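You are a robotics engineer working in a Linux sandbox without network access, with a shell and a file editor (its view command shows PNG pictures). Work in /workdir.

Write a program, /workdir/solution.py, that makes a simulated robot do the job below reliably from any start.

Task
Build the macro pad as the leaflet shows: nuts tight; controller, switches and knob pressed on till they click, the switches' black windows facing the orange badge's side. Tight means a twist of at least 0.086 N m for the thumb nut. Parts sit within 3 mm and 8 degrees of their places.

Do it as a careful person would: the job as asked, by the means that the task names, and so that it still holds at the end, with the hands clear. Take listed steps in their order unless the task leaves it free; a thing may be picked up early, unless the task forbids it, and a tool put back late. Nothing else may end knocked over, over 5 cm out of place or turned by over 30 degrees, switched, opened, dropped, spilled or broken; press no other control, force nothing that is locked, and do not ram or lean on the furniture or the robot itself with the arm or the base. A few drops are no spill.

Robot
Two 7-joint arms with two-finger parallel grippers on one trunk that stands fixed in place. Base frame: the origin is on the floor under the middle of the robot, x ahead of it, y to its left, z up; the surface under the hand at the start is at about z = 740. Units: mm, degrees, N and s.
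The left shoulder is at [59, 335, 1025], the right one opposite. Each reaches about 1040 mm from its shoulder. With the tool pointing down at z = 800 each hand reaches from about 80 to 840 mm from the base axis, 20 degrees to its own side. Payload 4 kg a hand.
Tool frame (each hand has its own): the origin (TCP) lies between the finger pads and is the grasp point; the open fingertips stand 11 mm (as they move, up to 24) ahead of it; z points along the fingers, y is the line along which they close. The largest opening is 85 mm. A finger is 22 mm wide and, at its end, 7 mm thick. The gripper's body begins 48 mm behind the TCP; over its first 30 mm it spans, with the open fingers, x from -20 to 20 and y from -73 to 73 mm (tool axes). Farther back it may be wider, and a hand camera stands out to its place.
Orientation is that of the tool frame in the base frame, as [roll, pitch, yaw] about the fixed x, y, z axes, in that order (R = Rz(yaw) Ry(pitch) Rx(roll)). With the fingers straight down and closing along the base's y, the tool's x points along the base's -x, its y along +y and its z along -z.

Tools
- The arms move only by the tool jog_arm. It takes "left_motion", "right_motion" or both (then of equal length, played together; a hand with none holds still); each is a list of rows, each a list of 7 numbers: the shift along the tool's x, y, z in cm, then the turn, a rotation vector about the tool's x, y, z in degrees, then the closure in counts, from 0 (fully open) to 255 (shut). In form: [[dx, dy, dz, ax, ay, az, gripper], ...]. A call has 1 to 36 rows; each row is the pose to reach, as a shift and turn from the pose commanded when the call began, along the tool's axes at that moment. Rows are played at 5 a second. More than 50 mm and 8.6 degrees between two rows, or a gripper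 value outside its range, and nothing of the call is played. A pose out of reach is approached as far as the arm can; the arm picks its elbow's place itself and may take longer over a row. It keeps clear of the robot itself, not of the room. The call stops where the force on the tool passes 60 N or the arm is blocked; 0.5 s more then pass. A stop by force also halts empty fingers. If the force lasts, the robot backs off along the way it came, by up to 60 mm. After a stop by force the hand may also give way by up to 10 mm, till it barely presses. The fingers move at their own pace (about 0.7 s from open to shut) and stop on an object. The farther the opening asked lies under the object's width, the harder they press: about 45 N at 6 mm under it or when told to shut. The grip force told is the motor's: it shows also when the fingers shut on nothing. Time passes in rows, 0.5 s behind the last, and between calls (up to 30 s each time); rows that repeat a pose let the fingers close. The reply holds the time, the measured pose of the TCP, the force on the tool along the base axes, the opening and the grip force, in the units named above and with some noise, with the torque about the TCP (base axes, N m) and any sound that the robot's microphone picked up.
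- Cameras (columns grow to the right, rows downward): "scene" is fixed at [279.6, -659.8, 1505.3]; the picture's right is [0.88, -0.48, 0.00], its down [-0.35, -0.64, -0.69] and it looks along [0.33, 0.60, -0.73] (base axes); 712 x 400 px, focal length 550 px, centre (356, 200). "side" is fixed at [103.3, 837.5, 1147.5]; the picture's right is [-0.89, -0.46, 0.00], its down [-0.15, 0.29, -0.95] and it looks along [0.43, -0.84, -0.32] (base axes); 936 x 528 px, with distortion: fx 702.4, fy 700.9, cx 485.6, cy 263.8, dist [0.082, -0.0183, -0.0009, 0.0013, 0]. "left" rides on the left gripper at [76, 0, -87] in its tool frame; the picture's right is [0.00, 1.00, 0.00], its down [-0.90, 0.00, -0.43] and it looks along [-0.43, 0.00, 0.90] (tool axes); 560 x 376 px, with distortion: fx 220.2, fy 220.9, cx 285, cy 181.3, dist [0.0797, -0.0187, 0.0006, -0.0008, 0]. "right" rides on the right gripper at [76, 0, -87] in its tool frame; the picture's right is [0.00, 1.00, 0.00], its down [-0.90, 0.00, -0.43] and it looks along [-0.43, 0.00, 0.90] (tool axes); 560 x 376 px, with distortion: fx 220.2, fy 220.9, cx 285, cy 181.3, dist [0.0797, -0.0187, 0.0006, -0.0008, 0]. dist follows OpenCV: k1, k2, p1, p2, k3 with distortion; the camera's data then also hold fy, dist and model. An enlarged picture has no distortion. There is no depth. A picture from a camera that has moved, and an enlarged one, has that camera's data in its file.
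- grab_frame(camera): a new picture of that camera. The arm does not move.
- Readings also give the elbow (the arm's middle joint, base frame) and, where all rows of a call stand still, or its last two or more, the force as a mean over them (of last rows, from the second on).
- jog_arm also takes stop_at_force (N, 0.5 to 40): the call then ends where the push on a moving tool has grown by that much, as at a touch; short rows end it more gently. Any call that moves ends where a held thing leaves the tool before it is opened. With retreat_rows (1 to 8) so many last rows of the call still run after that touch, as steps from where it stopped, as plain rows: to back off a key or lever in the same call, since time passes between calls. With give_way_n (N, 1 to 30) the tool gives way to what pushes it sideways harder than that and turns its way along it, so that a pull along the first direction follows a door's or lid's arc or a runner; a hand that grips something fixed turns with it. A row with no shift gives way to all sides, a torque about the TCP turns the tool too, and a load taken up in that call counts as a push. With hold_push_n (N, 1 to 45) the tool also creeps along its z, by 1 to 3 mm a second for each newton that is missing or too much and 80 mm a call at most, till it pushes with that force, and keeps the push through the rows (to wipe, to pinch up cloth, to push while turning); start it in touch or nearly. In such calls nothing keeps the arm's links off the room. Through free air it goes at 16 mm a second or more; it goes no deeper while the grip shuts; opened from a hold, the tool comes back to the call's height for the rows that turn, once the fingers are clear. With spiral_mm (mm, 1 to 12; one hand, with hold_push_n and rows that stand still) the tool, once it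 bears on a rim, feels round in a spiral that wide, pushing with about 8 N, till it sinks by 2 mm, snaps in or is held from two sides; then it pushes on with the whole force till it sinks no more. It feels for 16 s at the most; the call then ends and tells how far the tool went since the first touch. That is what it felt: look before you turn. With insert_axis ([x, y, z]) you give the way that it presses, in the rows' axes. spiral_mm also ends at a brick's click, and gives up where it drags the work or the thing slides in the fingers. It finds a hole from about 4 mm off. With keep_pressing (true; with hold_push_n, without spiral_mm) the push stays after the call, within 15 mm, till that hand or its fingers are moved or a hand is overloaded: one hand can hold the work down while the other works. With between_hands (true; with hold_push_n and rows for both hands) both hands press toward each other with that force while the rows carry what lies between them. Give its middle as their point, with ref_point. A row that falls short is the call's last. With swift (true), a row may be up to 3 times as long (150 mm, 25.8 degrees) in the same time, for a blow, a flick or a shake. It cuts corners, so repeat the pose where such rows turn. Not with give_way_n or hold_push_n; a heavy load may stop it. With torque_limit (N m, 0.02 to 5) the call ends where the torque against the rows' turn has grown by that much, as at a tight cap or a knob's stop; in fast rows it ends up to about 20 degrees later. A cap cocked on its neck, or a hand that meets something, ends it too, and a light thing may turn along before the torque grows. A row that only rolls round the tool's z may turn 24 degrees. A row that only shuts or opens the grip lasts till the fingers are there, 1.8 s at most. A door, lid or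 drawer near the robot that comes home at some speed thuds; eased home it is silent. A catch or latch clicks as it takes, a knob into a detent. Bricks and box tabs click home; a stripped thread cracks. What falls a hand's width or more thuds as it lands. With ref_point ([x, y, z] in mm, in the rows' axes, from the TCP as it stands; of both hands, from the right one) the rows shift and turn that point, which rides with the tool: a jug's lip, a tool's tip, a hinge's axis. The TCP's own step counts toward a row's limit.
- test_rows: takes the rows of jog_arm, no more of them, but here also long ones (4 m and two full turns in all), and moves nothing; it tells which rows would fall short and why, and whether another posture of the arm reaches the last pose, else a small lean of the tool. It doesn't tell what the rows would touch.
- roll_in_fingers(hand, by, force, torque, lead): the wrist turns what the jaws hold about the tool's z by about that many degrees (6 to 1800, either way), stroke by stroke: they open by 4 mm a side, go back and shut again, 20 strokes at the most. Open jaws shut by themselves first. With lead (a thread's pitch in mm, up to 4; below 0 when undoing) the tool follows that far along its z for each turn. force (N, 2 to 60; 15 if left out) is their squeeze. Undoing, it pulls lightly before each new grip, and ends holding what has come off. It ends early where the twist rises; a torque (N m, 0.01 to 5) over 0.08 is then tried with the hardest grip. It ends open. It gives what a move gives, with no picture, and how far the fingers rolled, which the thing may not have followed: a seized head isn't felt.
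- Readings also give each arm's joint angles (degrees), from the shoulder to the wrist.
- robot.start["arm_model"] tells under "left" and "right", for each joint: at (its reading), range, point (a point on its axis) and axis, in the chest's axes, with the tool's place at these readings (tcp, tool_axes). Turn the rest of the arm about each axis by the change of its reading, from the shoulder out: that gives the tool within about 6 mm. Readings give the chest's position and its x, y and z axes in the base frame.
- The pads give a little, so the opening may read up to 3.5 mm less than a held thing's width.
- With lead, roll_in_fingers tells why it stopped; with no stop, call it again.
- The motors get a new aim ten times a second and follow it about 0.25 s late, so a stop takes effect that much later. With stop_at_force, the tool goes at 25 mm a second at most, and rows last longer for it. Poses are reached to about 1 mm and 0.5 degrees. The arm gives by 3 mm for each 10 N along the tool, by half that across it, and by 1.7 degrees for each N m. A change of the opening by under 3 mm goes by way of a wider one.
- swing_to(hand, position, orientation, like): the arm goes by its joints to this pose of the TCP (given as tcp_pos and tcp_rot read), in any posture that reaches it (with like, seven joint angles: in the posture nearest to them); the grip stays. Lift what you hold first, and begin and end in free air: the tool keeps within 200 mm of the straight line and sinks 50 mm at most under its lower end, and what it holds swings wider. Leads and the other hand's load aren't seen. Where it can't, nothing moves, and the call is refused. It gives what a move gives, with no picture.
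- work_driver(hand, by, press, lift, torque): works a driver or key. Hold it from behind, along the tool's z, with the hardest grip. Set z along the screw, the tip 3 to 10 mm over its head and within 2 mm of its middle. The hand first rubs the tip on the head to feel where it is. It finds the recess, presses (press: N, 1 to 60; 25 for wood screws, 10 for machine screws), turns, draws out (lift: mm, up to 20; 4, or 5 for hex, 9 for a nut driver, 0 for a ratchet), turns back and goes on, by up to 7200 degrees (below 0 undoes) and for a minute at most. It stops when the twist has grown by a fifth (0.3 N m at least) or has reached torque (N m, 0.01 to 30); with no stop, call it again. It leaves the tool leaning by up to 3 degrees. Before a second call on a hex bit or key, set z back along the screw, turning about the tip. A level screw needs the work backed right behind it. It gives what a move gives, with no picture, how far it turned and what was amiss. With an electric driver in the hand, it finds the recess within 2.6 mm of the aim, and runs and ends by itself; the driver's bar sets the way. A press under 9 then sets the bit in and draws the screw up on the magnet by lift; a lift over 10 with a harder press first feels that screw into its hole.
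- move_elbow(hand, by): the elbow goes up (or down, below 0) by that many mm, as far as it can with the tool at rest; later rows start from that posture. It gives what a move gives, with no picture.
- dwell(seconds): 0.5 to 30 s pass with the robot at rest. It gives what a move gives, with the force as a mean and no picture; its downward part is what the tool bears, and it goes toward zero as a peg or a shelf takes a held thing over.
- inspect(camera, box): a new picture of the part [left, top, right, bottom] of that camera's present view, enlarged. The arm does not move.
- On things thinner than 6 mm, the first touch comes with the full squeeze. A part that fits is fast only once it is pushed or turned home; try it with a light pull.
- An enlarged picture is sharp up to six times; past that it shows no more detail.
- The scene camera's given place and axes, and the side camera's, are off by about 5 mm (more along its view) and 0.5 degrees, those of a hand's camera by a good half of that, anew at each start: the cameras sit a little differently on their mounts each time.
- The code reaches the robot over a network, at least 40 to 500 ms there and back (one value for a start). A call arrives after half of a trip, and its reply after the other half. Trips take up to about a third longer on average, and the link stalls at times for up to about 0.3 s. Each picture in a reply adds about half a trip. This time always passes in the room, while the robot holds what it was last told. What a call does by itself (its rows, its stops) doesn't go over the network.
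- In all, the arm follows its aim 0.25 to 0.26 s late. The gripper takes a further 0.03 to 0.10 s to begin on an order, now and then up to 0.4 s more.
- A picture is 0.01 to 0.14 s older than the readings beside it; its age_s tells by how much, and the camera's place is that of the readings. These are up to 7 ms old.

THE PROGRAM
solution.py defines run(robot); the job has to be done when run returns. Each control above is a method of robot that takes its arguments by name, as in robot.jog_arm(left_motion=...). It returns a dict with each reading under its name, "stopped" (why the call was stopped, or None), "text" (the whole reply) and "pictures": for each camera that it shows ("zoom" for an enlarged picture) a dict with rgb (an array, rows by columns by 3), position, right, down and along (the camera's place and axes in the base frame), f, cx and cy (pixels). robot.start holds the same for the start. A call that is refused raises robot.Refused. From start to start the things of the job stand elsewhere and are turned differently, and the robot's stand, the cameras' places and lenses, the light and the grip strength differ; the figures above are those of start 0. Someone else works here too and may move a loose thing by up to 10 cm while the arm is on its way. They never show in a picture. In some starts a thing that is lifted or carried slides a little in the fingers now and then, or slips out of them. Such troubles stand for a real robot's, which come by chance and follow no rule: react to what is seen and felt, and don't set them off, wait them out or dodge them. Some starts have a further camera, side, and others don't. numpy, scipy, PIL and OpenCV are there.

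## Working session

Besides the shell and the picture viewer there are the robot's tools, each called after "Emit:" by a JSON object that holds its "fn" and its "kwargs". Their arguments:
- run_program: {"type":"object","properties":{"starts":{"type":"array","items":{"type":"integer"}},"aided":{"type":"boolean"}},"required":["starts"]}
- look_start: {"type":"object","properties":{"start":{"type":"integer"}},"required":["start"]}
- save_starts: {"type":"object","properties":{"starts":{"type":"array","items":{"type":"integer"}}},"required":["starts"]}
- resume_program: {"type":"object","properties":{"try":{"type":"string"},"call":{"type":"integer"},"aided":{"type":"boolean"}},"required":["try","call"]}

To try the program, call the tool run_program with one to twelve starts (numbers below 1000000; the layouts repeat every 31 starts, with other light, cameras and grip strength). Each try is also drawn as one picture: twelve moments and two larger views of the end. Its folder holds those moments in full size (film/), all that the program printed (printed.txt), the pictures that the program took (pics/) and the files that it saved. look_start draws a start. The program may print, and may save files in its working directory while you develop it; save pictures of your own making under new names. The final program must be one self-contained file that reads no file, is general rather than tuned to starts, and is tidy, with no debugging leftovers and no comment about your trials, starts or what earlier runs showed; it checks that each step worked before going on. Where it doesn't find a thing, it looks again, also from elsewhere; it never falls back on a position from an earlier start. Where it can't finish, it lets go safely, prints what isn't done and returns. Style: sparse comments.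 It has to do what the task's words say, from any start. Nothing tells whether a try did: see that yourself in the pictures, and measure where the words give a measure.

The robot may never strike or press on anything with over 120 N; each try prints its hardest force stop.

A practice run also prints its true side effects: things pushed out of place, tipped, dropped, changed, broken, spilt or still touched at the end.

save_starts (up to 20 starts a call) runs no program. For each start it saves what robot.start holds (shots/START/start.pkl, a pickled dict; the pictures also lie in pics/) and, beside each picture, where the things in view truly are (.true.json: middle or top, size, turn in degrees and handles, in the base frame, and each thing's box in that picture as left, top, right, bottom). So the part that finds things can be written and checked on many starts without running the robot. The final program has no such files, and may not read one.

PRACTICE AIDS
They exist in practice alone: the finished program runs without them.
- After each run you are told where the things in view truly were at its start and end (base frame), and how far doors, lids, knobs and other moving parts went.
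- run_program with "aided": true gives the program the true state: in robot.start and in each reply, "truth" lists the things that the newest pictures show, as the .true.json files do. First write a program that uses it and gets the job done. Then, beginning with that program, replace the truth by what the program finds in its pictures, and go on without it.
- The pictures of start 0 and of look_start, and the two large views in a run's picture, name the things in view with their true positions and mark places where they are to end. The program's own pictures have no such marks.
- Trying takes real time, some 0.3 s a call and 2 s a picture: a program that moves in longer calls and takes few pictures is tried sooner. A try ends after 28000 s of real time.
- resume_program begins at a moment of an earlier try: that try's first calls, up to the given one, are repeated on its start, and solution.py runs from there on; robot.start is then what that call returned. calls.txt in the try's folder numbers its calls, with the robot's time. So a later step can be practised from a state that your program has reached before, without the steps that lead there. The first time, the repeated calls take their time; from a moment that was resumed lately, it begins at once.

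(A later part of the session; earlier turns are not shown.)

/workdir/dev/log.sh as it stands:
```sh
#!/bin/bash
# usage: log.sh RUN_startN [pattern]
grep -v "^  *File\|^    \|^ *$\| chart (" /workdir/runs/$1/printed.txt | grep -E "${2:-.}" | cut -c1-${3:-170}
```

```bash
cd /workdir; cat src/d_chart.py
```

```text
# ---------------------------------------------------------------- what lies where

TABLE_TINT = vec(0.955, 1.012, 1.033)


def white_gains(views):
    tint = np.median([np.median(view.rgb.reshape(-1, 3), 0) for view in views], 0)
    return np.clip(TABLE_TINT / (tint / tint.mean()), 0.85, 1.18)


def components(mask):
    n, label, stats, middles = cv2.connectedComponentsWithStats(mask.astype(np.uint8), connectivity=4)
    return label, [(k, stats[k], middles[k]) for k in range(1, n)]


class Sighting:
    """A small thing in a picture, with the odds of its being each kind of part."""

    def __init__(self, point, odds, quality, leeway=16):
        self.point, self.odds, self.quality, self.leeway = point, odds, quality, leeway


def ramp(value, low, high):
    return float(np.clip((value - low) / (high - low), 0, 1))


def bore_contrast(view, point):
    """How much the surroundings of the point look like an even bright ring round a dark hole."""
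    grid = level_grid(point, point[2], 0.6, 45)
    light, paint = view.sample(grid, light_map(view))[0], view.sample(grid, paint_map(view, "brass"))[0]
    r = np.linalg.norm(level_grid((0, 0), 0, 0.6, 25), axis=2)
    hole, ring = ((mask / mask.sum()).astype(np.float32) for mask in (r < 1.4, (r > 3.4) & (r < 6.6)))
    mean = cv2.filter2D(light, -1, ring)
    spread = np.sqrt(np.maximum(cv2.filter2D(light * light, -1, ring) - mean * mean, 0))
    contrast = (mean - cv2.filter2D(light, -1, hole)) / (spread + 0.04) * cv2.filter2D(paint, -1, ring)
    return float(contrast[12:-12, 12:-12].max())


def spot_things(view, table):
    scale = pixels_per_mm(view)
    masks = {colour: paint_map(view, colour) > 0.5 for colour in ("brass", "green", "red")}
    masks["yellow"] = masks["brass"] & (paint_map(view, "lemon") > 0.5)
    masks["dark"] = dark_mask(view)
    r = np.linalg.norm(level_grid((0, 0), 0, 0.8, 55), axis=2)
    found = []
    for colour in ("brass", "green", "red", "dark"):
        gap, thin = (int(mm * scale + 0.5) for mm in ((5.0, 4.5) if colour == "dark" else (1.0, 2.3)))
        label, parts = components(grow(shrink(grow(masks[colour], gap), gap + thin), thin))
        for k, (left, top, wide, high, count), middle in parts:
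            point = view.on_level(middle, table + 10)
            pixel = (point - view.pos) @ view.axes[2] / view.f[0]
            if not 30 < count * pixel ** 2 < 1100 or max(wide, high) * pixel > 52 or view.margin(np.array([[left, top], [left + wide, top + high]])).min() < 3:
                continue
            if not unblocked(view, point + drum((7, 0), sides=6)).all():
                continue
            seen = {name: view.sample(level_grid(point, point[2], 0.8, 55), mask.astype(np.uint8))[0] for name, mask in masks.items()}
            area = {name: mask[r < 13].sum() * 0.64 for name, mask in seen.items()}
            alone = {name: 1 - 0.9 * ramp(mask[(r > 16) & (r < 21)].mean(), 0.03, 0.3) for name, mask in seen.items()}
            short, long = sorted(np.multiply(cv2.minAreaRect(np.argwhere(label == k))[1], pixel))
            odds = {}
            if colour == "brass":
                odds[NUT] = (0.15 * ramp(area["brass"], 60, 140) + 0.85 * ramp(bore_contrast(view, point), 2.5, 6)) * alone["brass"]
            if colour == "red":
                odds[KNOB] = ramp(area["red"], 30, 220) * alone["red"]
            if colour == "dark":
                odds[CONTROLLER] = 0.1 + 0.9 * ramp(long, 22, 30) * ramp(short, 11, 15) * (1 - ramp(area["yellow"] + area["green"], 40, 90))
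            for shape in (YELLOW, GREEN):
                fill = 0.75 * ramp(area[shape.colour], 5, 130) + 0.25 * ramp(area["dark"], 20, 160) * (colour == "dark" or area[shape.colour] > 5)
                odds[shape] = fill * alone[shape.colour] * (1 - 0.8 * max(odds.get(NUT, 0), odds.get(CONTROLLER, 0)))
            slant = norm((point - view.pos)[:2]) / (view.pos[2] - table)
            twin = next((s for s in found if norm(point - s.point) < 11), None)
            if twin:
                twin.odds = {**odds, **twin.odds}
            else:
                found.append(Sighting(point, odds, min(view.margin(middle) * pixel, 22) / 20 - slant))
    return found


def compare_with_built(view, pad, mounted):
    """Two masks: where the picture's colours differ from what has been built so far, and where it shows mounted parts."""
    colours = ("", "any", "blue", "brass", "green", "red")
    label = np.zeros(view.rgb.shape[:2], np.uint8)

    def draw(points, colour):
        cv2.fillConvexPoly(label, cv2.convexHull((view.project(pad(points)) * 16).astype(np.int32)), colours.index(colour), shift=4)

    draw(box(HALF_LENGTH + 1, HALF_WIDTH + 1, (0, DECK)), "any")
    draw(tapered((HALF_LENGTH - 0.5, HALF_WIDTH - 0.5, DECK), cut=4), "blue")
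    for x, y, w, h in WINDOWS + [(x, y, 14.4, 14.4) for x, y in KEYS]:
        draw(box(w / 2, h / 2, (DECK, DECK + 3.6 * (h > 30))) + (x, y, 0), "any")
    for points in [drum((2.6, DECK), (2.2, STUD_TOP), at=stud) for stud in STUDS] + [drum((3.6, DECK), (3.6, 35), at=(61, 0))]:
        draw(points, "any")
    for slot in sorted(mounted, key=lambda slot: -norm(pad(slot.pose.p) - view.pos)):
        paint = {"yellow": "brass"}.get(slot.shape.colour, slot.shape.colour)
        for solid in sorted(slot.shape.solids, key=lambda solid: solid.corners[:, 2].mean()):
            corners = slot.pose(solid.corners)
            if corners[:, 2].max() > DECK:
                draw(corners.clip((-np.inf, -np.inf, DECK)), {PAINT: paint, FACE: paint, PIT: "any"}.get(solid.shade, ""))
    wrong = np.zeros(label.shape, bool)
    for k, colour in list(enumerate(colours))[2:]:
        wrong |= (label == k) & (paint_map(view, colour) < 0.3)
    for k, colour in ((3, "yellow"), (4, "green"), (5, "red")):
        wrong |= (label != k) & (paint_map(view, colour) > 0.6) & ((label != 1) | (colour != "green"))
    scale = view.f[0] / norm(view.pos - pad.p)
    wrong = grow(shrink(grow(wrong, int(0.3 * scale)), int(1.3 * scale)), int(scale))
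    return wrong, grow(label > 2, int(0.7 * scale)) & ~grow(wrong, int(2 * scale))


def spot_strays(view, pad, mounted):
    """Points on and beside the pad where something lies that does not belong there."""
    scale = view.f[0] / norm(view.pos - pad.p)
    wrong = compare_with_built(view, pad, mounted)[0]
    label, parts = components(grow(wrong, int(3 * scale)))
    points = []
    for k, _, middle in parts:
        point = view.on_level(middle, pad.p[2] + DECK + 6)
        if beyond(pad, point) > 2:
            point = view.on_level(middle, pad.p[2] + 10)
        area = (wrong & (label == k)).sum() / scale ** 2
        if area > 25 and beyond(pad, point) < 16 and unblocked(view, point[None]).all():
            points.append((area, point))
    return points


class Chart:
    """The table from above, pieced together from the hand cameras' pictures."""
    STEP = 2.0
    LAYERS = ("edge", "paper", "orange", "board", "blue")

    def __init__(self, table, views):
        self.table = table
        self.grid = level_grid((600, 0), table + 8, self.STEP, 401, 621)
        self.quality = np.full(self.grid.shape[:2], -np.inf)
        self.layer = {name: np.zeros(self.grid.shape[:2], np.float32) for name in self.LAYERS}
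        self.views, self.sightings = list(views), []
        for view in views:
            self.paste(view)
        self.cards = self.find_cards()
        self.find_bare()
        for seen in sorted((s for view in views for s in spot_things(view, table)), key=lambda s: -s.quality):
            if self.card_height(seen.point) <= 0 and all(norm(seen.point - s.point) > 15 for s in self.sightings):
                self.sightings.append(seen)

    def cell(self, points):
        index = np.round((np.asarray(points)[..., :2] - self.grid[0, 0, :2]) / self.STEP).astype(int)
        return tuple(np.moveaxis(np.clip(index, 0, vec(*self.quality.shape).astype(int) - 1), -1, 0))

    def paste(self, view):
        rgb = np.log(blur(view.rgb.astype(np.float32), 0.8 * pixels_per_mm(view)) + 12)
        warm = rgb[..., 0] - rgb[..., 2] - math.log(TABLE_TINT[0] / TABLE_TINT[2])
        paper = (warm > 0.045) & (rgb.max(2) - rgb.min(2) < 0.2) & (rgb.mean(2) > np.median(rgb) - 0.25)
        maps = [edge_map(view), paper.astype(np.float32)] + [paint_map(view, c) for c in self.LAYERS[2:]]
        away = self.grid - view.pos
        uv = view.project(self.grid)
        inside = view.margin(uv)
        quality = np.minimum(inside, 30) / 100 - np.hypot(away[..., 0], away[..., 1]) / -away[..., 2]
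        better = (inside > 4) & (away @ view.axes[2] > 0) & (quality > self.quality)
        better[better] = unblocked(view, self.grid[better])
        self.quality[better] = quality[better]
        for name, image in zip(self.LAYERS, maps):
            self.layer[name][better] = image[tuple(np.round(uv[better]).astype(int).T[::-1])]

    def find_bare(self):
        label, parts = components((self.layer["edge"] < 0.02) & np.isfinite(self.quality))
        bare = label == max(parts, key=lambda part: part[1][4])[0]
        specks, parts = components(~bare)
        bare |= np.isin(specks, [k for k, stats, _ in parts if stats[4] < 25])
        self.room = cv2.distanceTransform((bare & (self.card_height(self.grid) <= 0)).astype(np.uint8), cv2.DIST_L2, 5) * self.STEP

    def find_cards(self):
        """For each y, the x at which a card that leans away from the robot stands on the table."""
        label, parts = components(shrink(grow(self.layer["paper"] > 0.5, 1), 1))
        front = np.full(label.shape[1], 2000.0)
        for k, (left, top, wide, high, count), _ in parts:
            if self.grid[top + high - 1, 0, 0] > 900 and count > 600:
                edge = self.grid[(label == k).argmax(0)[left:left + wide], 0, 0]
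                front[left:left + wide] = np.minimum(front[left:left + wide], np.maximum(edge, np.percentile(edge, 30) - 15) + 2)
        return front

    def card_height(self, points, margin=0):
        front = cv2.erode(self.cards[None], np.ones((1, 1 + margin), np.uint8))[0]
        return (np.asarray(points)[..., 0] + margin - front[self.cell(points)[1]]) * 1.9

    def forget(self, point, radius=13):
        self.sightings = [s for s in self.sightings if norm((s.point - point)[:2]) > radius]

    def occupy(self, pose):
        self.room = np.minimum(self.room, np.maximum(beyond(pose, self.grid), 0))

    def sheet_guesses(self, sheet, count):
        """Places and turns at which the chart looks most like this plate."""
        if sheet is BASE:
            picture = np.clip(self.layer["edge"] / 0.05, 0, 1)
        else:
            picture = self.layer[sheet.colour or "paper"]
        x, y, _ = np.moveaxis(level_grid((0, 0), 0, self.STEP, 107), -1, 0)
        best, best_yaw = np.full(picture.shape, -1.0, np.float32), np.zeros(picture.shape)
        for yaw in range(0, 180, 4):
            c, s = math.cos(math.radians(yaw)), math.sin(math.radians(yaw))
            u, v = np.abs(c * x + s * y), np.abs(c * y - s * x)
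            out = np.maximum(u - HALF_LENGTH, v - HALF_WIDTH)
            if sheet is BASE:
                plus, minus = np.abs(out - 1) < 3, ((out < -6) & (u < 72)) | ((out > 9) & (out < 13))
            else:
                window = (u < sheet.hollow[0] - 3) & (v < sheet.hollow[1] - 3)
                plus, minus = (out < 0) & ~window, window | ((out > 3) & (out < 9))
            fit = cv2.filter2D(picture, -1, (plus / plus.sum() - minus / minus.sum()).astype(np.float32), borderType=cv2.BORDER_CONSTANT)
            best_yaw[fit > best] = yaw
            best = np.maximum(best, fit)
        best[self.card_height(self.grid) > 0] = -1
        guesses = []
        while len(guesses) < count and best.max() > 0.15:
            at = np.unravel_index(best.argmax(), best.shape)
            guesses.append((float(best[at]), Pose(self.grid[at], rz(best_yaw[at]))))
            best[np.linalg.norm(self.grid - self.grid[at], axis=2) < 30] = -1
        return guesses

    def find_sheet(self, sheet, besides=()):
        """The plate's pose as far as the chart's pictures tell it, or None."""
        found = []
        for likeness, guess in self.sheet_guesses(sheet, 6 if sheet is BASE else 3):
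            if any(norm((guess.p - other.p)[:2]) < 25 for other in besides):
                continue
            views = [view for view in self.views if (view.margin(view.project(guess(box(70, 15, (0,))))) > 0).sum() >= 2]
            guess = guess.at_height(self.table + (0 if sheet is BASE else 8))
            doubt = (9, 9, 2, 1, 1, 9) if sheet is BASE else (9, 9, 6, 4, 4, 9)
            for start in (guess, flipped(guess)) if views else ():
                pose, score = refine(sheet, start, views, (8, 5, 3, 2, 1.5), (start, doubt))
                found.append((score + likeness, score, pose))
        best = max(found, key=lambda f: f[0], default=None)
        note(sheet.name, "chart", best and (round(best[0] - best[1], 2), round(best[1], 2), best[2]))
        return best[2] if best and best[0] > 0.5 else None


class Clutter:
    """Rough heights of whatever lies round a part, from pictures taken from above."""

    def __init__(self, views, corners, table, half):
        self.table = table
        self.grid = level_grid(corners.mean(0), table + 9, 1.0, 2 * half + 1)
        self.height = np.zeros(self.grid.shape[:2])
        self.vivid = np.zeros(self.grid.shape[:2], bool)
        nearest = np.full(self.height.shape, np.inf)
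        for view in views:
            scale = pixels_per_mm(view)
            own = cv2.fillConvexPoly(np.zeros(view.rgb.shape[:2], np.uint8), cv2.convexHull(view.project(corners).astype(np.int32)), 1)
            vivid = np.max([paint_map(view, colour) for colour in ("brass", "green", "red")], 0) > 0.5
            vivid = grow(shrink(vivid, int(scale)), int(2 * scale))
            tall = vivid | grow(shrink(dark_mask(view), int(3 * scale)), int(3 * scale))
            image = np.dstack([np.where(tall, 16, 11 * np.clip((edge_map(view) - 0.035) / 0.04, 0, 1)), vivid])
            image[grow(own, int(2.6 * scale))] = 0
            seen, inside = view.sample(self.grid, image.astype(np.float32))
            away = np.where(inside > 2, np.linalg.norm((self.grid - view.pos)[..., :2], axis=2), np.inf)
            better = away < nearest
            nearest[better], self.height[better], self.vivid[better] = away[better], seen[better, 0], seen[better, 1] > 0.5

    def add_plate(self, pose, top):
        surface = pose.p[2] - self.table + top - (self.grid - pose.p)[..., :2] @ pose.R[:2, 2]
        self.height = np.where(beyond(pose, self.grid) < 1, surface + 8 * self.vivid, self.height)

    def cost(self, points):
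        """How deep these points sink into other things, on average."""
        index = np.clip(np.round(points[:, :2] - self.grid[0, 0, :2]).astype(int), 0, len(self.height) - 1)
        return float(np.clip(self.height[tuple(index.T)] + self.table - points[:, 2], 0, 6).mean())
```

```bash
cd /workdir; dev/log.sh 027_start10 "" 190 | head -420 | tail -400 | cut -c1-190 | grep -v "^.*stroke" | head -330
```

```text
[105 172s] laid <[ 0.1   0.18 -1.  ] tilt 0.4 yaw 0.1> 0.91 ends [-1.05 -0.94]
[105 172s] STEP 6 spacer frame call 105
[109 178s] spacer frame <[425.05 259.77 752.26] tilt 0.4 yaw -78.4> scores [0.81, 0.64, 0.8, 0.64, 0.62, 0.58, 0.58, 0.6, 0.59, 0.6, 0.53, 0.53, 0.55, 0.54, 0.52, 0.44] from guess [0.42 0.11
[109 178s] grip left final cost 0.0 2.8 lean 0.39 at [ 0.    0.   -2.13] crowd 0.0
[113 187s] took False 0.28 opening 56.1 force 36.4 off [ 0.67 -1.52 -0.58]
[116 191s] held <[ 0.28  0.13 -0.13] tilt 0.2 yaw -0.2> 0.92 1 pad <[-0.64 -0.17 -0.01] tilt 0.0 yaw 0.0> 0.87 view 38
[124 202s] lowered False <[-0.62 -0.43  2.71] tilt 0.1 yaw -0.0>
[130 209s] laid <[-0.32 -0.63  0.43] tilt 0.6 yaw 0.0> 0.88 ends [0.29 0.57]
[130 209s] STEP 7 switch plate call 130
[134 214s] switch plate <[674.75 310.94 752.14] tilt 0.8 yaw -78.4> scores [0.84, 0.71] from guess [-0.13 -0.02 -0.16]
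[134 214s] grip left final cost 0.0 3.98 lean 0.81 at [ 0.   0.  -3.3] crowd 0.01
[139 224s] took False -0.24 opening 56.0 force 40.0 off [ 1.15 -0.09 -0.67]
[142 228s] held <[ 0.12  0.11 -0.58] tilt 0.7 yaw 0.1> 0.97 1 pad <[-0.43 -0.1  -0.01] tilt 0.0 yaw -0.1> 0.98 view 43
[150 239s] lowered False <[-0.43  0.6   3.07] tilt 0.1 yaw 0.1>
[156 245s] laid <[-0.29  0.45 -0.19] tilt 2.0 yaw -0.0> 0.88 ends [-0.25 -0.14]
[156 245s] STEP 8 survey of the small parts call 156
[182 280s] pad <[-0.6   0.44  0.02] tilt 0.0 yaw -0.0> 0.8
[182 280s] STEP 9 thumb nut 1 call 182
[186 285s] examined [629.79  45.54 749.8 ] [(np.float64(0.87), 'thumb nut')] <[628.62  45.9  740.98] tilt 5.3 yaw 14.6> views 61
[186 285s] grip left final cost 0.0 3.05 lean 0.0 at [0.  0.  5.5] crowd 0.0
[190 295s] took False -0.47 opening 15.5 force 39.9 off [-0.16 -0.22 -0.13]
[193 300s] held [-0.76  0.03  0.03] tilt 3.48 score 0.78 agree 0.96 view 63
[194 300s] slot thumb nut 1 <[-0.4   0.41  0.01] tilt 0.0 yaw 0.1> 0.78 view 64
[194 300s] marks [ 0.17 -0.22 -0.  ] 0.96
[201 310s] nut at True [0.65 0.44 4.43]
[213 410s] tightened [577.3  86.9 791.2] [ 2.1  0.5 -0.4] 15.7 -0.05 34 stopped in row 19 (left hand): the torque grew by the amount asked; the commanded pose is now the measured one
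[219 419s] nut top 0.4
[219 419s] STEP 10 thumb nut 2 call 219
[224 430s] examined [658.06 -37.19 749.8 ] [(np.float64(0.9), 'thumb nut')] <[657.03 -36.78 740.53] tilt 5.3 yaw -35.4> views 65
[224 430s] grip right final cost 0.0 2.04 lean 0.0 at [0.  0.  5.5] crowd 0.0
[229 440s] took False 0.53 opening 16.0 force 39.0 off [-0.01  0.97 -0.53]
[232 444s] held [-0.94  0.01  0.03] tilt 3.44 score 0.87 agree 0.97 view 67
[233 444s] slot thumb nut 2 <[-1.16  0.62 -0.  ] tilt 0.0 yaw -0.3> 0.95 view 68
[233 444s] marks [ 0.04 -0.06  0.  ] 0.47
[240 455s] nut at True [ 0.71 -1.18  4.13]
[252 554s] tightened [441.9 -10.8 790.8] [-0.1  1.   0. ] 15.6 -0.06 46 stopped in row 25 (right hand): the torque grew by the amount asked; the commanded pose is now the measured one
[258 564s] nut top 0.4
[258 564s] STEP 11 thumb nut 3 call 258
[264 577s] examined [707.04 114.59 749.8 ] [(np.float64(0.89), 'thumb nut')] <[706.99 114.96 740.99] tilt 0.1 yaw 7.1> views 69
[264 577s] grip left final cost 0.0 1.73 lean 0.0 at [0.  0.  5.5] crowd 0.0
[269 587s] took False -0.07 opening 15.5 force 37.6 off [-0.19  1.03  0.27]
[272 592s] TEST DROP [-53.77   1.35  67.52]
thumb nut 3: test drop
[272 592s] TROUBLE test drop
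[298 628s] pad <[-1.14 -0.14  0.1 ] tilt 0.0 yaw 0.1> 0.75
[298 628s] stray [-45.46   0.6   27.6 ] {'thumb nut': np.float64(4.68)}
[298 628s] stray [ 77.63 -10.17  27.6 ] {'thumb nut': np.float64(2.17)}
[302 633s] examined [540.79  73.39 767.4 ] [(np.float64(0.89), 'thumb nut')] <[544.03  76.76 764.36] tilt 36.9 yaw -61.7> views 86
[302 633s] grip left final cost 0.0 13.19 lean 36.92 at [0.  0.  5.5] crowd 0.13
[305 642s] took False -0.5 opening 16.3 force 37.1 off [-0.16  0.64  0.37]
[308 648s] held [ 0.35 -0.12  0.05] tilt 4.11 score 0.73 agree 0.96 view 88
[309 648s] slot thumb nut 3 <[-0.13  0.19  0.  ] tilt 0.0 yaw 0.2> 0.89 view 89
[309 648s] marks [ 0.18 -0.12  0.  ] 0.7
[315 656s] nut at True [-0.29 -0.25  4.27]
[328 755s] tightened [550.3 115.1 791.7] [ 0.7 -0.9  0.1] 15.3 -0.03 30 stopped in row 16 (left hand): the torque grew by the amount asked; the commanded pose is now the measured one
[334 764s] nut top 0.4
[334 764s] STEP 12 thumb nut 4 call 334
[338 769s] examined [450.02 -10.44 767.4 ] [(np.float64(0.72), 'thumb nut')] <[443.33  -9.74 762.2 ] tilt 3.5 yaw -171.1> views 90
[343 782s] examined [ 592.94 -281.75  749.8 ] [(np.float64(0.9), 'thumb nut')] <[ 591.84 -281.84  740.22] tilt 5.5 yaw -114.2> views 92
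[343 782s] grip right final cost 0.0 3.68 lean 0.0 at [0.  0.  5.5] crowd 0.0
[347 791s] took False 0.03 opening 15.6 force 34.4 off [-0.1   2.25 -0.23]
[350 796s] held [-0.9   0.08  0.03] tilt 3.78 score 0.89 agree 0.98 view 94
[351 796s] slot thumb nut 4 <[-0.7  -0.81  0.  ] tilt 0.0 yaw -0.4> 0.86 view 95
[351 796s] marks [ 0.02 -0.08  0.  ] 0.43
[358 808s] nut at True [-0.18 -1.37  3.93]
[370 904s] tightened [466.2 -28.9 790.8] [-0.3  0.9  0.1] 15.6 -0.02 48 stopped in row 25 (right hand): the torque grew by the amount asked; the commanded pose is now the measured one
[376 913s] nut top 0.4
[376 913s] STEP 13 controller call 376
[382 928s] examined [661.23 114.36 749.8 ] [(np.float64(0.92), 'controller')] <[661.42 114.71 739.92] tilt 0.1 yaw 161.5> views 96
[382 928s] grip left final cost 0.0 3.07 lean 0.0 at [ 0.  -6.7  3.2] crowd 0.0
[388 939s] took False -0.39 opening 18.0 force 33.2 off [ 0.45 -0.1   0.39]
[391 946s] TEST DROP [-47.32  -5.61  81.6 ]
controller: test drop
[391 946s] TROUBLE test drop
[417 982s] pad <[0.14 0.08 0.16] tilt 0.0 yaw 0.0> 0.77
[417 982s] stray [-48.33   1.43  27.6 ] {'controller': np.float64(4.05)}
[417 982s] stray [ 77.56 -10.62  27.6 ] {'controller': np.float64(2.23)}
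[421 988s] examined [543.52  75.7  767.4 ] [(np.float64(0.86), 'controller')] <[545.52  75.73 761.05] tilt 0.1 yaw -132.3> views 113
[421 988s] grip left moving cost 27.5 28.66 lean 0.0 at [0. 0. 7.] crowd 0.0
[424 998s] took False -0.07 opening 34.0 force 41.8 off [-0.11  0.14 -0.23]
[427 1003s] set down 2.85 lean 0.2 opening 34.0
[433 1012s] examined [449.6   -8.99 767.4 ] [(np.float64(0.5), 'controller')] <[447.25  -8.26 756.02] tilt 93.4 yaw -93.9> views 115
[437 1020s] examined [602.74  -3.54 749.8 ] [(np.float64(0.92), 'controller')] <[601.95  -3.58 740.09] tilt 0.1 yaw -119.7> views 117
[437 1020s] grip left final cost 0.0 18.27 lean 0.0 at [ 0.  -6.7  3.2] crowd 0.22
[443 1030s] took False 0.4 opening 18.1 force 33.9 off [ 0.09 -0.01 -0.4 ]
[446 1033s] held [-0.18  0.24  0.04] tilt 0.42 score 0.9 agree 0.79 view 119
[447 1033s] slot controller <[ 0.16 -0.31  0.02] tilt 0.0 yaw -0.1> 0.8 view 120
[447 1033s] marks [ 0.01 -0.24 -0.  ] 0.98
[454 1044s] pressed 8 [-0.13  0.57 -0.41] [0.  0.3 0.9]
[455 1046s] pressed 16 [ 0.3   0.45 -0.71] [-4.4  3.7 15.1]
[456 1046s] pressed 28 [ 0.3   0.45 -0.81] [-3.98  2.54 14.27]
[461 1055s]    SOUND heard: snap
[462 1056s] pressed with the fingertips -0.6 1
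[462 1056s] STEP 14 green switch 1 call 462
[466 1061s] examined [528.46 -90.82 749.8 ] [(np.float64(0.86), 'green switch')] <[528.28 -90.8  748.35] tilt 0.0 yaw -114.7> views 121
[466 1061s] grip left final cost 0.0 2.58 lean 0.0 at [0. 0. 3.] crowd 0.0
[472 1075s] took False -0.33 opening 12.0 force 41.7 off [0.51 0.62 0.43]
[475 1079s] held [0.1  0.02 0.01] tilt 0.66 score 0.91 agree 0.87 view 123
[476 1079s] slot green switch 1 <[-0.19  0.18 -0.02] tilt 0.0 yaw -0.1> 0.82 view 124
[483 1090s]    SOUND heard: snap | stopped in row 8 (left hand): the force on the tool changed by as much as was asked; the commanded pose now lies on the row's line, as far along as the too
[483 1090s] pressed 8 [ 0.23 -0.31  0.44] [1.3 0.8 0.4]
[485 1092s] STEP 15 green switch 2 call 485
[489 1097s] examined [489.01 -81.71 749.8 ] [(np.float64(0.85), 'green switch')] <[488.91 -81.14 748.72] tilt 0.0 yaw 172.9> views 125
[489 1097s] grip left final cost 0.0 2.61 lean 0.0 at [0. 0. 3.] crowd 0.0
[492 1106s] took False -0.53 opening 11.3 force 42.0 off [-0.52  0.61 -0.47]
[495 1111s] TEST DROP [ 41.24 -11.28  85.77]
green switch 2: test drop
[495 1111s] TROUBLE test drop
[521 1146s] pad <[ 0.03 -0.11  0.1 ] tilt 0.0 yaw 0.0> 0.79
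[521 1146s] stray [ 44.87 -14.31  27.6 ] {'green switch': np.float64(2.84)}
[521 1146s] stray [ 77.52 -10.66  27.6 ] {'green switch': np.float64(2.22)}
[525 1152s] examined [468.74  17.85 767.4 ] [(np.float64(0.9), 'green switch')] <[471.9   18.38 766.88] tilt 0.1 yaw -132.7> views 142
[525 1152s] grip left final cost 0.0 1.24 lean 0.0 at [0. 0. 3.] crowd 0.0
[530 1163s] took False -0.07 opening 11.0 force 42.1 off [ 1.22 -0.86 -0.03]
[533 1166s] held [0.01 0.02 0.  ] tilt 0.56 score 0.87 agree 0.81 view 144
[534 1166s] slot green switch 2 <[-0.25  0.15 -0.  ] tilt 0.0 yaw -0.1> 0.87 view 145
[538 1174s]    SOUND heard: snap | stopped in row 8 (left hand): the force on the tool changed by as much as was asked; the commanded pose now lies on the row's line, as far along as the too
[538 1174s] pressed 8 [ 0.44 -0.44  0.78] [-0.8 -1.1  1.3]
[540 1176s] STEP 16 yellow switch 1 call 540
[545 1185s] examined [ 543.48 -182.39  749.8 ] [(np.float64(0.5), 'yellow switch')] <[ 544.15 -183.91  754.33] tilt 28.8 yaw -73.1> views 146
[549 1195s] examined [622.57 -63.3  749.8 ] [(np.float64(0.96), 'yellow switch')] <[622.83 -63.21 747.92] tilt 0.0 yaw -108.3> views 148
[549 1195s] grip right final cost 0.0 3.12 lean 0.0 at [0. 0. 3.] crowd 0.0
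[553 1204s] took False -0.23 opening 0.0 force 31.6 off [ 3.03  0.23 -5.07]
yellow switch 1: the fingers did not get the yellow switch
[555 1206s] TROUBLE the fingers did not get the yellow switch
[582 1248s] pad <[0.32 0.13 0.04] tilt 0.0 yaw 0.0> 0.79
[582 1248s] stray [ 77.56 -10.67  27.6 ] {'yellow switch': np.float64(2.23)}
[582 1248s] stray [-39.61  -8.81  27.6 ] {'yellow switch': np.float64(2.19)}
[586 1253s] examined [530.17  76.05 767.4 ] [(np.float64(0.5), 'yellow switch')] <[529.77  75.02 778.94] tilt 164.6 yaw 116.3> views 165
[590 1264s] examined [449.4   -8.84 767.4 ] [(np.float64(0.42), 'yellow switch')] <[443.46  -8.76 768.49] tilt 74.1 yaw -156.6> views 167
[595 1278s] examined [625.3  -61.93 749.8 ] [(np.float64(0.93), 'yellow switch')] <[625.68 -62.44 747.99] tilt 28.9 yaw -157.9> views 169
[595 1278s] grip right final cost 0.0 4.95 lean 28.92 at [0. 0. 3.] crowd 0.0
[598 1290s] took False -0.16 opening 11.5 force 42.5 off [ 0.41 -0.01 -0.46]
[601 1294s] held [0.56 0.08 0.01] tilt 0.88 score 0.95 agree 0.81 view 171
[602 1294s] slot yellow switch 1 <[-0.12  0.1  -0.  ] tilt 0.0 yaw -0.0> 0.88 view 172
[609 1305s]    SOUND heard: snap | stops so far: 1, the hardest at 60 N | stopped in row 8 (right hand): the force on the tool changed by as much as was asked; the commanded pose now lies on
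[609 1305s] pressed 8 [-0.15  0.33  0.65] [-0.1  1.7  1.1]
[611 1308s] STEP 17 yellow switch 2 call 611
[615 1314s] examined [ 430.84 -193.46  749.8 ] [(np.float64(0.98), 'yellow switch')] <[ 430.9  -193.59  747.62] tilt 0.1 yaw 73.9> views 173
[615 1314s] grip right final cost 0.0 7.17 lean 0.0 at [0. 0. 3.] crowd 0.0
[620 1327s] took False 0.17 opening 10.9 force 42.2 off [-0.05 -0.6  -0.67]
[623 1333s] held [0.14 0.1  0.  ] tilt 0.83 score 0.88 agree 0.88 view 175
[624 1333s] slot yellow switch 2 <[ 0.27  0.23 -0.01] tilt 0.0 yaw -0.1> 0.9 view 176
[631 1344s]    SOUND heard: snap | stops so far: 1, the hardest at 60 N | stopped in row 8 (right hand): the force on the tool changed by as much as was asked; the commanded pose now lies on
[631 1344s] pressed 8 [0.44 0.31 0.95] [0.2 0.4 0.4]
[633 1347s] STEP 18 yellow switch 3 call 633
[638 1357s] examined [721.21  63.88 749.8 ] [(np.float64(0.97), 'yellow switch')] <[721.09  64.09 748.24] tilt 0.0 yaw 175.0> views 177
[638 1357s] grip left final cost 0.0 3.71 lean 0.0 at [0. 0. 3.] crowd 0.0
[643 1367s] took False -0.03 opening 11.2 force 41.9 off [-0.22  1.03 -0.37]
[646 1372s] TEST DROP [-4.26  9.45 83.78]
yellow switch 3: test drop
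[646 1372s] TROUBLE test drop
[672 1408s] pad <[-0.03 -0.28  0.03] tilt 0.0 yaw 0.2> 0.77
[672 1408s] stray [-0.12  9.02 27.6 ] {'yellow switch': np.float64(3.73)}
[672 1408s] stray [ 77.64 -11.04  27.6 ] {'yellow switch': np.float64(2.25)}
[672 1408s] stray [-39.87  -7.64  27.6 ] {'yellow switch': np.float64(2.19)}
[676 1414s] examined [516.46  34.8  767.4 ] [(np.float64(0.94), 'yellow switch')] <[516.62  34.39 762.83] tilt 0.0 yaw -132.6> views 194
[679 1424s]    SOUND heard: snap | stops so far: 1, the hardest at 60 N
[680 1425s] pressed with the fingertips -0.1 1
[680 1425s] STEP 19 yellow switch 4 call 680
[684 1432s] examined [449.    -8.75 767.4 ] [(np.float64(0.41), 'yellow switch')] <[442.72  -9.63 767.31] tilt 30.8 yaw -58.7> views 196
[688 1441s] examined [531.17  75.32 767.4 ] [(np.float64(0.59), 'yellow switch')] <[528.47  75.3  762.42] tilt 177.9 yaw -91.8> views 198
[694 1459s] examined [ 525.73 -232.39  749.8 ] [(np.float64(0.9), 'yellow switch')] <[ 520.91 -234.62  754.75] tilt 108.4 yaw -154.5> views 200
[694 1459s] grip right moving cost 39.44 42.88 lean 38.01 at [0.  0.  0.4] crowd 0.0
[697 1472s] took False 0.49 opening 15.4 force 41.7 off [-1.09  0.71 -0.28]
[700 1481s] set down 1.03 lean 52.0 opening 15.4
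[706 1489s] examined [553.67 -63.09 749.8 ] [(np.float64(0.96), 'yellow switch')] <[554.29 -63.83 747.47] tilt 28.6 yaw -45.2> views 202
[706 1489s] grip right final cost 0.0 2.7 lean 28.63 at [0. 0. 3.] crowd 0.0
[711 1503s] took False 0.11 opening 11.3 force 41.8 off [ 0.66 -0.14  0.08]
[714 1508s] held [-0.06 -0.03 -0.  ] tilt 0.88 score 0.97 agree 0.79 view 204
[715 1508s] slot yellow switch 4 <[ 0.04  0.14 -0.  ] tilt 0.0 yaw -0.0> 0.89 view 205
[722 1519s]    SOUND heard: snap | stops so far: 1, the hardest at 60 N | stopped in row 9 (right hand): the force on the tool changed by as much as was asked; the commanded pose now lies on
[722 1519s] pressed 8 [0.01 0.07 0.8 ] [0.2 0.4 0.4]
[724 1522s] STEP 20 yellow switch 5 call 724
[728 1528s] examined [ 739.35 -251.32  749.8 ] [(np.float64(0.96), 'yellow switch')] <[ 739.1  -251.34  752.25] tilt 0.1 yaw -6.4> views 206
[728 1528s] grip right final cost 0.0 7.2 lean 0.0 at [0. 0. 3.] crowd 0.0
[732 1538s] took False 0.16 opening 11.2 force 41.6 off [ 0.53  0.18 -0.36]
[735 1544s] held [ 0.23 -0.1  -0.  ] tilt 0.75 score 0.94 agree 0.85 view 208
[736 1544s] slot yellow switch 5 <[-0.27 -0.04 -0.  ] tilt 0.0 yaw -0.1> 0.93 view 209
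[743 1555s]    SOUND heard: snap | stops so far: 1, the hardest at 60 N | stopped in row 8 (right hand): the force on the tool changed by as much as was asked; the commanded pose now lies on
[743 1555s] pressed 8 [0.05 0.18 0.85] [0.7 0.3 1. ]
[745 1558s] STEP 21 yellow switch 6 call 745
[749 1564s] examined [ 472.42 -183.79  749.8 ] [(np.float64(0.89), 'yellow switch')] <[ 478.2  -182.88  746.56] tilt 109.1 yaw 14.9> views 210
[749 1564s] grip right moving cost 50.78 51.57 lean 39.3 at [0.  0.  0.4] crowd 0.0
[752 1578s] took False 0.23 opening 15.9 force 42.1 off [-0.32 -1.6  -0.67]
[755 1585s] set down 5.2 lean 46.8 opening 15.9
[761 1594s] examined [ 453.48 -105.51  749.8 ] [(np.float64(0.92), 'yellow switch')] <[ 454.02 -106.29  747.07] tilt 28.9 yaw -46.3> views 212
[761 1594s] grip right final cost 0.0 2.69 lean 28.93 at [0. 0. 3.] crowd 0.0
[766 1607s] took False 0.09 opening 11.2 force 41.7 off [ 0.23  0.26 -0.58]
[769 1613s] TEST DROP [  7.41 -15.06  72.66]
yellow switch 6: test drop
[769 1613s] TROUBLE test drop
[796 1662s] pad <[ 0.16 -0.05  0.02] tilt 0.0 yaw 0.2> 0.76
[796 1662s] stray [11.02 -7.2  27.6 ] {'yellow switch': np.float64(4.32)}
[796 1662s] stray [ 76.72 -11.47  27.6 ] {'yellow switch': np.float64(2.19)}
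[800 1668s] examined [497.07  37.62 767.4 ] [(np.float64(0.8), 'yellow switch')] <[496.78  38.17 769.35] tilt 27.4 yaw -135.0> views 229
[800 1668s] grip left moving cost 31.1 39.41 lean 9.56 at [0.  0.  0.4] crowd 0.09
[803 1679s] took False 0.66 opening 15.6 force 41.9 off [-0.8  -0.02 -1.08]
[806 1688s] set down -0.19 lean 27.37 opening 15.6
[812 1697s] examined [449.39  -7.78 767.4 ] [(np.float64(0.39), 'yellow switch')] <[442.54  -9.37 767.2 ] tilt 25.7 yaw -59.2> views 231
[816 1706s] examined [411.76  81.98 749.8 ] [(np.float64(0.93), 'yellow switch')] <[412.23  82.18 747.46] tilt 28.1 yaw 27.2> views 233
[816 1706s] grip left final cost 0.0 5.74 lean 28.09 at [0. 0. 3.] crowd 0.01
[821 1722s] took False -0.23 opening 11.8 force 41.8 off [-0.22  0.55  0.15]
[825 1730s] held [ 0.03 -0.    0.01] tilt 1.14 score 0.71 agree 0.62 view 235
[826 1730s] slot yellow switch 6 <[ 0.11 -0.21 -0.02] tilt 0.0 yaw 0.1> 0.85 view 236
[833 1741s] pressed 8 [0.81 1.64 5.06] [0.  0.9 0.9]
[840 1750s]    SOUND heard: snap | stops so far: 1, the hardest at 60 N | stopped in row 8 (left hand): the force on the tool changed by as much as was asked; the commanded pose now lies on 
[840 1750s] pressed 8 [-0.05  0.11  1.16] [ 1.7 -2.8  0.4]
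[842 1752s] STEP 22 yellow switch 7 call 842
[848 1768s] examined [ 833.57 -317.38  749.8 ] [(np.float64(0.2), 'yellow switch')] <[ 838.67 -309.7   746.36] tilt 93.7 yaw 88.4> views 237
[852 1781s] examined [ 813.93 -306.41  749.8 ] [(np.float64(0.37), 'controller'), (np.float64(0.32), 'yellow switch')] <[ 813.54 -296.7   755.62] tilt 96.7 yaw -2.6> views 239
[856 1800s] examined [ 768.7  -131.35  749.8 ] [(np.float64(0.89), 'yellow switch')] <[ 763.03 -130.32  747.28] tilt 108.6 yaw 176.3> views 241
[856 1800s] grip right moving cost 65.62 93.66 lean 20.02 at [0.  0.  0.4] crowd 0.32
[860 1813s] took False 0.24 opening 15.5 force 41.6 off [-0.38  1.69 -0.4 ]
[863 1822s] set down 2.33 lean 46.8 opening 15.5
[869 1830s] examined [616.57 -27.09 749.8 ] [(np.float64(0.88), 'yellow switch'), (np.float64(0.2), 'green switch')] <[616.15 -26.56 748.44] tilt 138.1 yaw -150.2> views 243
[869 1830s] grip right moving cost 62.41 63.43 lean 30.0 at [0.  0.  0.4] crowd 0.0
[872 1840s] took False 0.9 opening 15.6 force 42.0 off [ 0.02 -0.21 -0.93]
[875 1847s] set down 1.54 lean 52.0 opening 15.6
[881 1856s] examined [585.87 -10.79 749.8 ] [(np.float64(0.89), 'yellow switch')] <[588.48 -16.08 746.72] tilt 109.3 yaw -60.5> views 245
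[881 1856s] grip right moving cost 52.9 53.39 lean 31.34 at [0.  0.  0.4] crowd 0.0
[884 1866s] took False -0.55 opening 16.4 force 40.9 off [ 0.44 -0.7   0.12]
[887 1873s] set down -0.12 lean 52.0 opening 15.9
[893 1882s] examined [590.89 -18.52 749.8 ] [(np.float64(0.93), 'yellow switch')] <[591.34 -19.3  748.25] tilt 28.0 yaw -67.7> views 247
[893 1882s] grip right final cost 0.0 2.2 lean 27.98 at [0. 0. 3.] crowd 0.0
[899 1896s] took False -0.77 opening 12.2 force 40.9 off [-0.04  0.76  0.9 ]
[902 1901s] held [-0.34 -0.01 -0.01] tilt 1.06 score 0.94 agree 0.9 view 249
[903 1901s] slot yellow switch 7 <[-0.23 -0.05 -0.01] tilt 0.0 yaw -0.1> 0.94 view 250
[910 1912s]    SOUND heard: snap | stops so far: 1, the hardest at 60 N | stopped in row 9 (right hand): the force on the tool changed by as much as was asked; the commanded pose now lies on
[910 1912s] pressed 8 [0.06 0.43 0.82] [ 0.4 -0.6  0.6]
[911 1913s]    SOUND heard: pop | stops so far: 1, the hardest at 60 N
[916 1922s] pressed with the fingertips 0.0 0
[916 1922s] STEP 23 yellow switch 8 call 916
[920 1928s] examined [654.68 -87.64 749.8 ] [(np.float64(0.84), 'yellow switch'), (np.float64(0.18), 'green switch')] <[655.27 -87.34 747.86] tilt 138.6 yaw -133.8> views 251
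[920 1928s] grip right moving cost 68.42 71.65 lean 14.7 at [0.  0.  0.4] crowd 0.01
[923 1941s] took False -0.36 opening 15.6 force 42.0 off [0.37 0.93 0.17]
[926 1950s] set down 2.1 lean 46.8 opening 15.6
[932 1958s] examined [578.98 -21.11 749.8 ] [(np.float64(0.89), 'yellow switch'), (np.float64(0.2), 'green switch')] <[578.36 -20.77 747.9 ] tilt 138.9 yaw 144.5> views 253
[932 1958s] grip right moving cost 62.48 63.34 lean 30.0 at [0.  0.  0.4] crowd 0.0
[936 1970s] took False 0.6 opening 15.4 force 41.2 off [0.46 0.5  0.2 ]
[939 1978s] set down 2.04 lean 52.0 opening 15.4
[945 1986s] examined [580.01 -17.01 749.8 ] [(np.float64(0.91), 'yellow switch'), (np.float64(0.22), 'green switch')] <[579.6  -16.5  748.37] tilt 138.6 yaw -50.4> views 255
[945 1986s] grip right moving cost 62.5 63.54 lean 30.0 at [0.  0.  0.4] crowd 0.0
[948 1998s] took False 0.05 opening 15.6 force 40.0 off [ 0.38  0.33 -0.62]
[951 2005s] set down 1.31 lean 52.0 opening 15.6
[957 2013s] examined [576.16 -17.4  749.8 ] [(np.float64(0.9), 'yellow switch')] <[580.5  -21.35 746.78] tilt 109.1 yaw 134.9> views 257
[957 2013s] grip right moving cost 40.11 41.31 lean 38.0 at [0.  0.  0.4] crowd 0.0
[960 2024s] took False 0.85 opening 15.4 force 42.1 off [-1.11 -1.36 -0.47]
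[963 2032s] set down 0.72 lean 52.0 opening 15.4
[969 2040s] examined [582.74 -24.81 749.8 ] [(np.float64(0.97), 'yellow switch')] <[583.4  -25.45 746.84] tilt 28.7 yaw 136.2> views 259
[969 2040s] grip right final cost 0.0 8.4 lean 28.67 at [0. 0. 3.] crowd 0.0
[973 2056s] took False 0.22 opening 11.3 force 41.2 off [-0.12 -0.12 -0.78]
[976 2063s] TEST DROP [36.44 -4.81 79.45]
yellow switch 8: test drop
[976 2063s] TROUBLE test drop
[1002 2098s] pad <[ 0.24  0.32 -0.05] tilt 0.0 yaw -0.1> 0.8
[1002 2098s] stray [35.58 -2.92 27.6 ] {'yellow switch': np.float64(4.66)}
[1002 2098s] stray [ 77.72 -10.67  27.6 ] {'yellow switch': np.float64(2.22)}
[1006 2105s] examined [483.51  16.56 767.4 ] [(np.float64(0.88), 'yellow switch')] <[480.86  18.39 766.48] tilt 0.0 yaw -132.0> views 276
[1006 2105s] grip left final cost 0.0 1.19 lean 0.0 at [0. 0. 3.] crowd 0.0
[1009 2116s] took False 0.03 opening 11.2 force 42.1 off [ 0.75 -1.54 -0.53]
[1012 2119s] held [0.43 0.01 0.01] tilt 0.41 score 0.84 agree 0.88 view 278
[1013 2119s] slot yellow switch 8 <[-0.61 -0.38 -0.  ] tilt 0.0 yaw 0.2> 0.91 view 279
[1019 2128s]    SOUND heard: snap | stops so far: 1, the hardest at 60 N | stopped in row 8 (left hand): the force on the tool changed by as much as was asked; the commanded pose now lies on
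[1019 2128s] pressed 8 [ 0.77 -0.78  1.27] [-2.2 -0.5  0.1]
[1021 2131s] STEP 24 knob call 1021
[1026 2139s] examined [ 405.69 -274.16  749.8 ] [(np.float64(0.93), 'knob')] <[ 406.15 -274.3   739.62] tilt 0.1 yaw 3.0> views 280
[1026 2139s] grip right moving cost 27.98 28.27 lean 12.0 at [0. 0. 9.] crowd 0.0
[1030 2148s] took False -0.44 opening 17.8 force 41.8 off [-0.84 -0.54  0.27]
[1033 2153s] set down 0.0 lean 12.1 opening 17.8
[1039 2160s] examined [ 451.71 -110.86  749.8 ] [(np.float64(0.95), 'knob')] <[ 451.98 -111.12  738.9 ] tilt 0.1 yaw -6.4> views 282
[1039 2160s] grip right final cost 0.0 1.97 lean 0.0 at [0. 0. 7.] crowd 0.0
[1044 2170s] took False 0.39 opening 17.6 force 37.5 off [ 0.17 -0.39 -0.39]
[1047 2174s] TEST DROP [ 19.97 -16.33  78.51]
knob: test drop
[1047 2174s] TROUBLE test drop
[1073 2211s] pad <[ 0.38  0.26 -0.02] tilt 0.0 yaw -0.1> 0.81
[1073 2211s] stray [ 77.96 -10.82  27.6 ] {'knob': np.float64(2.27)}
[1073 2211s] stray [-40.29  -8.92  27.6 ] {'knob': np.float64(2.13)}
[1073 2211s] stray [76.16 17.52 27.6 ] {'knob': np.float64(2.13)}
[1073 2211s] stray [ 16.41 -45.58  10.  ] {'controller': 0.1, 'yellow switch': np.float64(0.0), 'green switch': np.float64(0.0), 'knob': 1.0}
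[1077 2219s] examined [449.12  -9.08 767.4 ] [(np.float64(0.07), 'knob')] <[442.33 -10.6  778.17] tilt 162.2 yaw -143.5> views 299
[1081 2227s] examined [471.19 -26.93 767.4 ] [(np.float64(0.09), 'knob')] <[459.37 -36.68 762.85] tilt 105.0 yaw 151.7> views 301
[1085 2235s] examined [530.59  76.65 767.4 ] [(np.float64(0.07), 'knob')] <[528.62  75.16 740.41] tilt 0.0 yaw 0.0> views 303
[1089 2242s] examined [465.53  59.42 749.8 ] [(np.float64(0.9), 'knob')] <[465.18  59.47 739.24] tilt 0.0 yaw 2.4> views 305
[1089 2242s] grip left final cost 0.0 2.66 lean 0.0 at [0. 0. 7.] crowd 0.0
[1092 2250s] took False 0.29 opening 17.7 force 33.3 off [-0.35  1.37 -0.59]
[1095 2255s] held [-0.19  0.09  0.02] tilt 1.29 score 0.91 agree 0.98 view 307
[1096 2255s] slot knob <[-0.21 -0.14 -0.  ] tilt 0.0 yaw 0.1> 0.96 view 308
[1096 2255s] marks [ 0.04 -0.08 -0.  ] 0.69
[1101 2263s] pressed 8 [ 0.58 -1.25  9.39] [0.  0.4 0.4]
[1104 2267s] pressed 8 [ 0.19 -0.63  9.59] [-0.3  1.1  0.5]
[1107 2270s] held [ 0.02 -0.01  0.01] tilt 1.77 score 0.92 agree 0.98 view 309
[1108 2270s] slot knob <[ 0.01 -0.01 -0.  ] tilt 0.0 yaw 0.0> 0.98 view 310
[1108 2270s] marks [-0.   -0.12 -0.  ] 0.67
[1115 2280s] pressed 8 [ 0.67 -0.44  9.48] [0.  0.5 0. ]
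[1122 2289s] pressed 8 [ 0.14 -1.31  9.28] [-0.7 -0.3  1.3]
[1123 2306s] spiral the left tool went since the first touch: [2.6, 1.5, -0.2] | stops so far: 1, the hardest at 60 N
knob: the knob did not go into its place
[1124 2307s] TROUBLE the knob did not go into its place
[1126 2311s] set down 0.06 lean 1.77 opening 17.7
[1154 2349s] pad <[ 0.37 -0.09  0.06] tilt 0.0 yaw -0.1> 0.83
[1154 2349s] stray [ 77.4  -10.99  27.6 ] {'knob': np.float64(2.21)}
[1158 2357s] examined [449.09  -8.51 767.4 ] [(np.float64(0.07), 'knob')] <[432.42  -7.39 766.43] tilt 137.5 yaw 61.3> views 326
[1162 2363s] examined [559.08 -51.29 749.8 ] [(np.float64(0.94), 'knob')] <[559.07 -50.95 739.49] tilt 0.1 yaw -3.1> views 328
[1162 2363s] grip left final cost 0.0 0.84 lean 0.0 at [0. 0. 7.] crowd 0.0
[1165 2370s] took False 0.49 opening 17.9 force 38.4 off [ 0.1  -0.8  -1.99]
[1168 2373s] held [-0.2   0.02  0.02] tilt 1.11 score 0.87 agree 0.98 view 330
[1169 2373s] slot knob <[-0.06  0.12  0.  ] tilt 0.0 yaw -0.1> 0.92 view 331
[1169 2373s] marks [-0.01 -0.06  0.  ] 0.68
[1176 2383s] pressed 8 [-0.18  0.16  9.69] [0.3 0.3 0.2]
[1179 2387s] pressed 8 [-0.19  0.3   9.49] [-0.5  0.9  1.1]
[1182 2390s] held [-0.02  0.01  0.01] tilt 1.81 score 0.88 agree 0.98 view 332
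[1183 2390s] slot knob <[-0.31 -0.16 -0.  ] tilt 0.0 yaw 0.2> 0.98 view 333
[1183 2390s] marks [ 0.  -0.1 -0. ] 0.67
[1188 2397s] pressed 8 [1.43 0.12 9.68] [-0.1  0.2 -0.2]
[1195 2406s] pressed 8 [-0.53 -0.25  9.58] [0.1 0.3 0.8]
[1196 2423s] spiral the left tool went since the first touch: [-0.6, 2.2, -0.1] | stops so far: 1, the hardest at 60 N
knob: the knob did not go into its place
[1197 2424s] TROUBLE the knob did not go into its place
[1199 2428s] set down -0.06 lean 1.79 opening 17.9
[1227 2466s] pad <[ 0.3   0.33 -0.05] tilt 0.0 yaw -0.1> 0.81
[1227 2466s] stray [ 78.35 -10.19  27.6 ] {'knob': np.float64(2.23)}
[1227 2466s] stray [-40.4   -8.91  27.6 ] {'knob': np.float64(2.16)}
[1231 2474s] examined [449.31  -9.9  767.4 ] [(np.float64(0.07), 'knob')] <[443.18 -10.05 759.31] tilt 0.0 yaw 0.0> views 349
[1235 2482s] examined [530.66  76.62 767.4 ] [(np.float64(0.07), 'knob')] <[528.71  74.8  738.31] tilt 0.0 yaw 0.0> views 351
[1239 2488s] examined [415.95  83.29 749.8 ] [(np.float64(0.95), 'knob')] <[415.49  83.31 739.02] tilt 0.1 yaw 5.4> views 353
[1239 2488s] grip left final cost 0.0 2.68 lean 0.0 at [0. 0. 7.] crowd 0.0
[1244 2497s] took False -0.31 opening 18.2 force 35.9 off [0.14 0.01 0.31]
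[1247 2502s] held [0.09 0.08 0.04] tilt 1.56 score 0.87 agree 0.98 view 355
```

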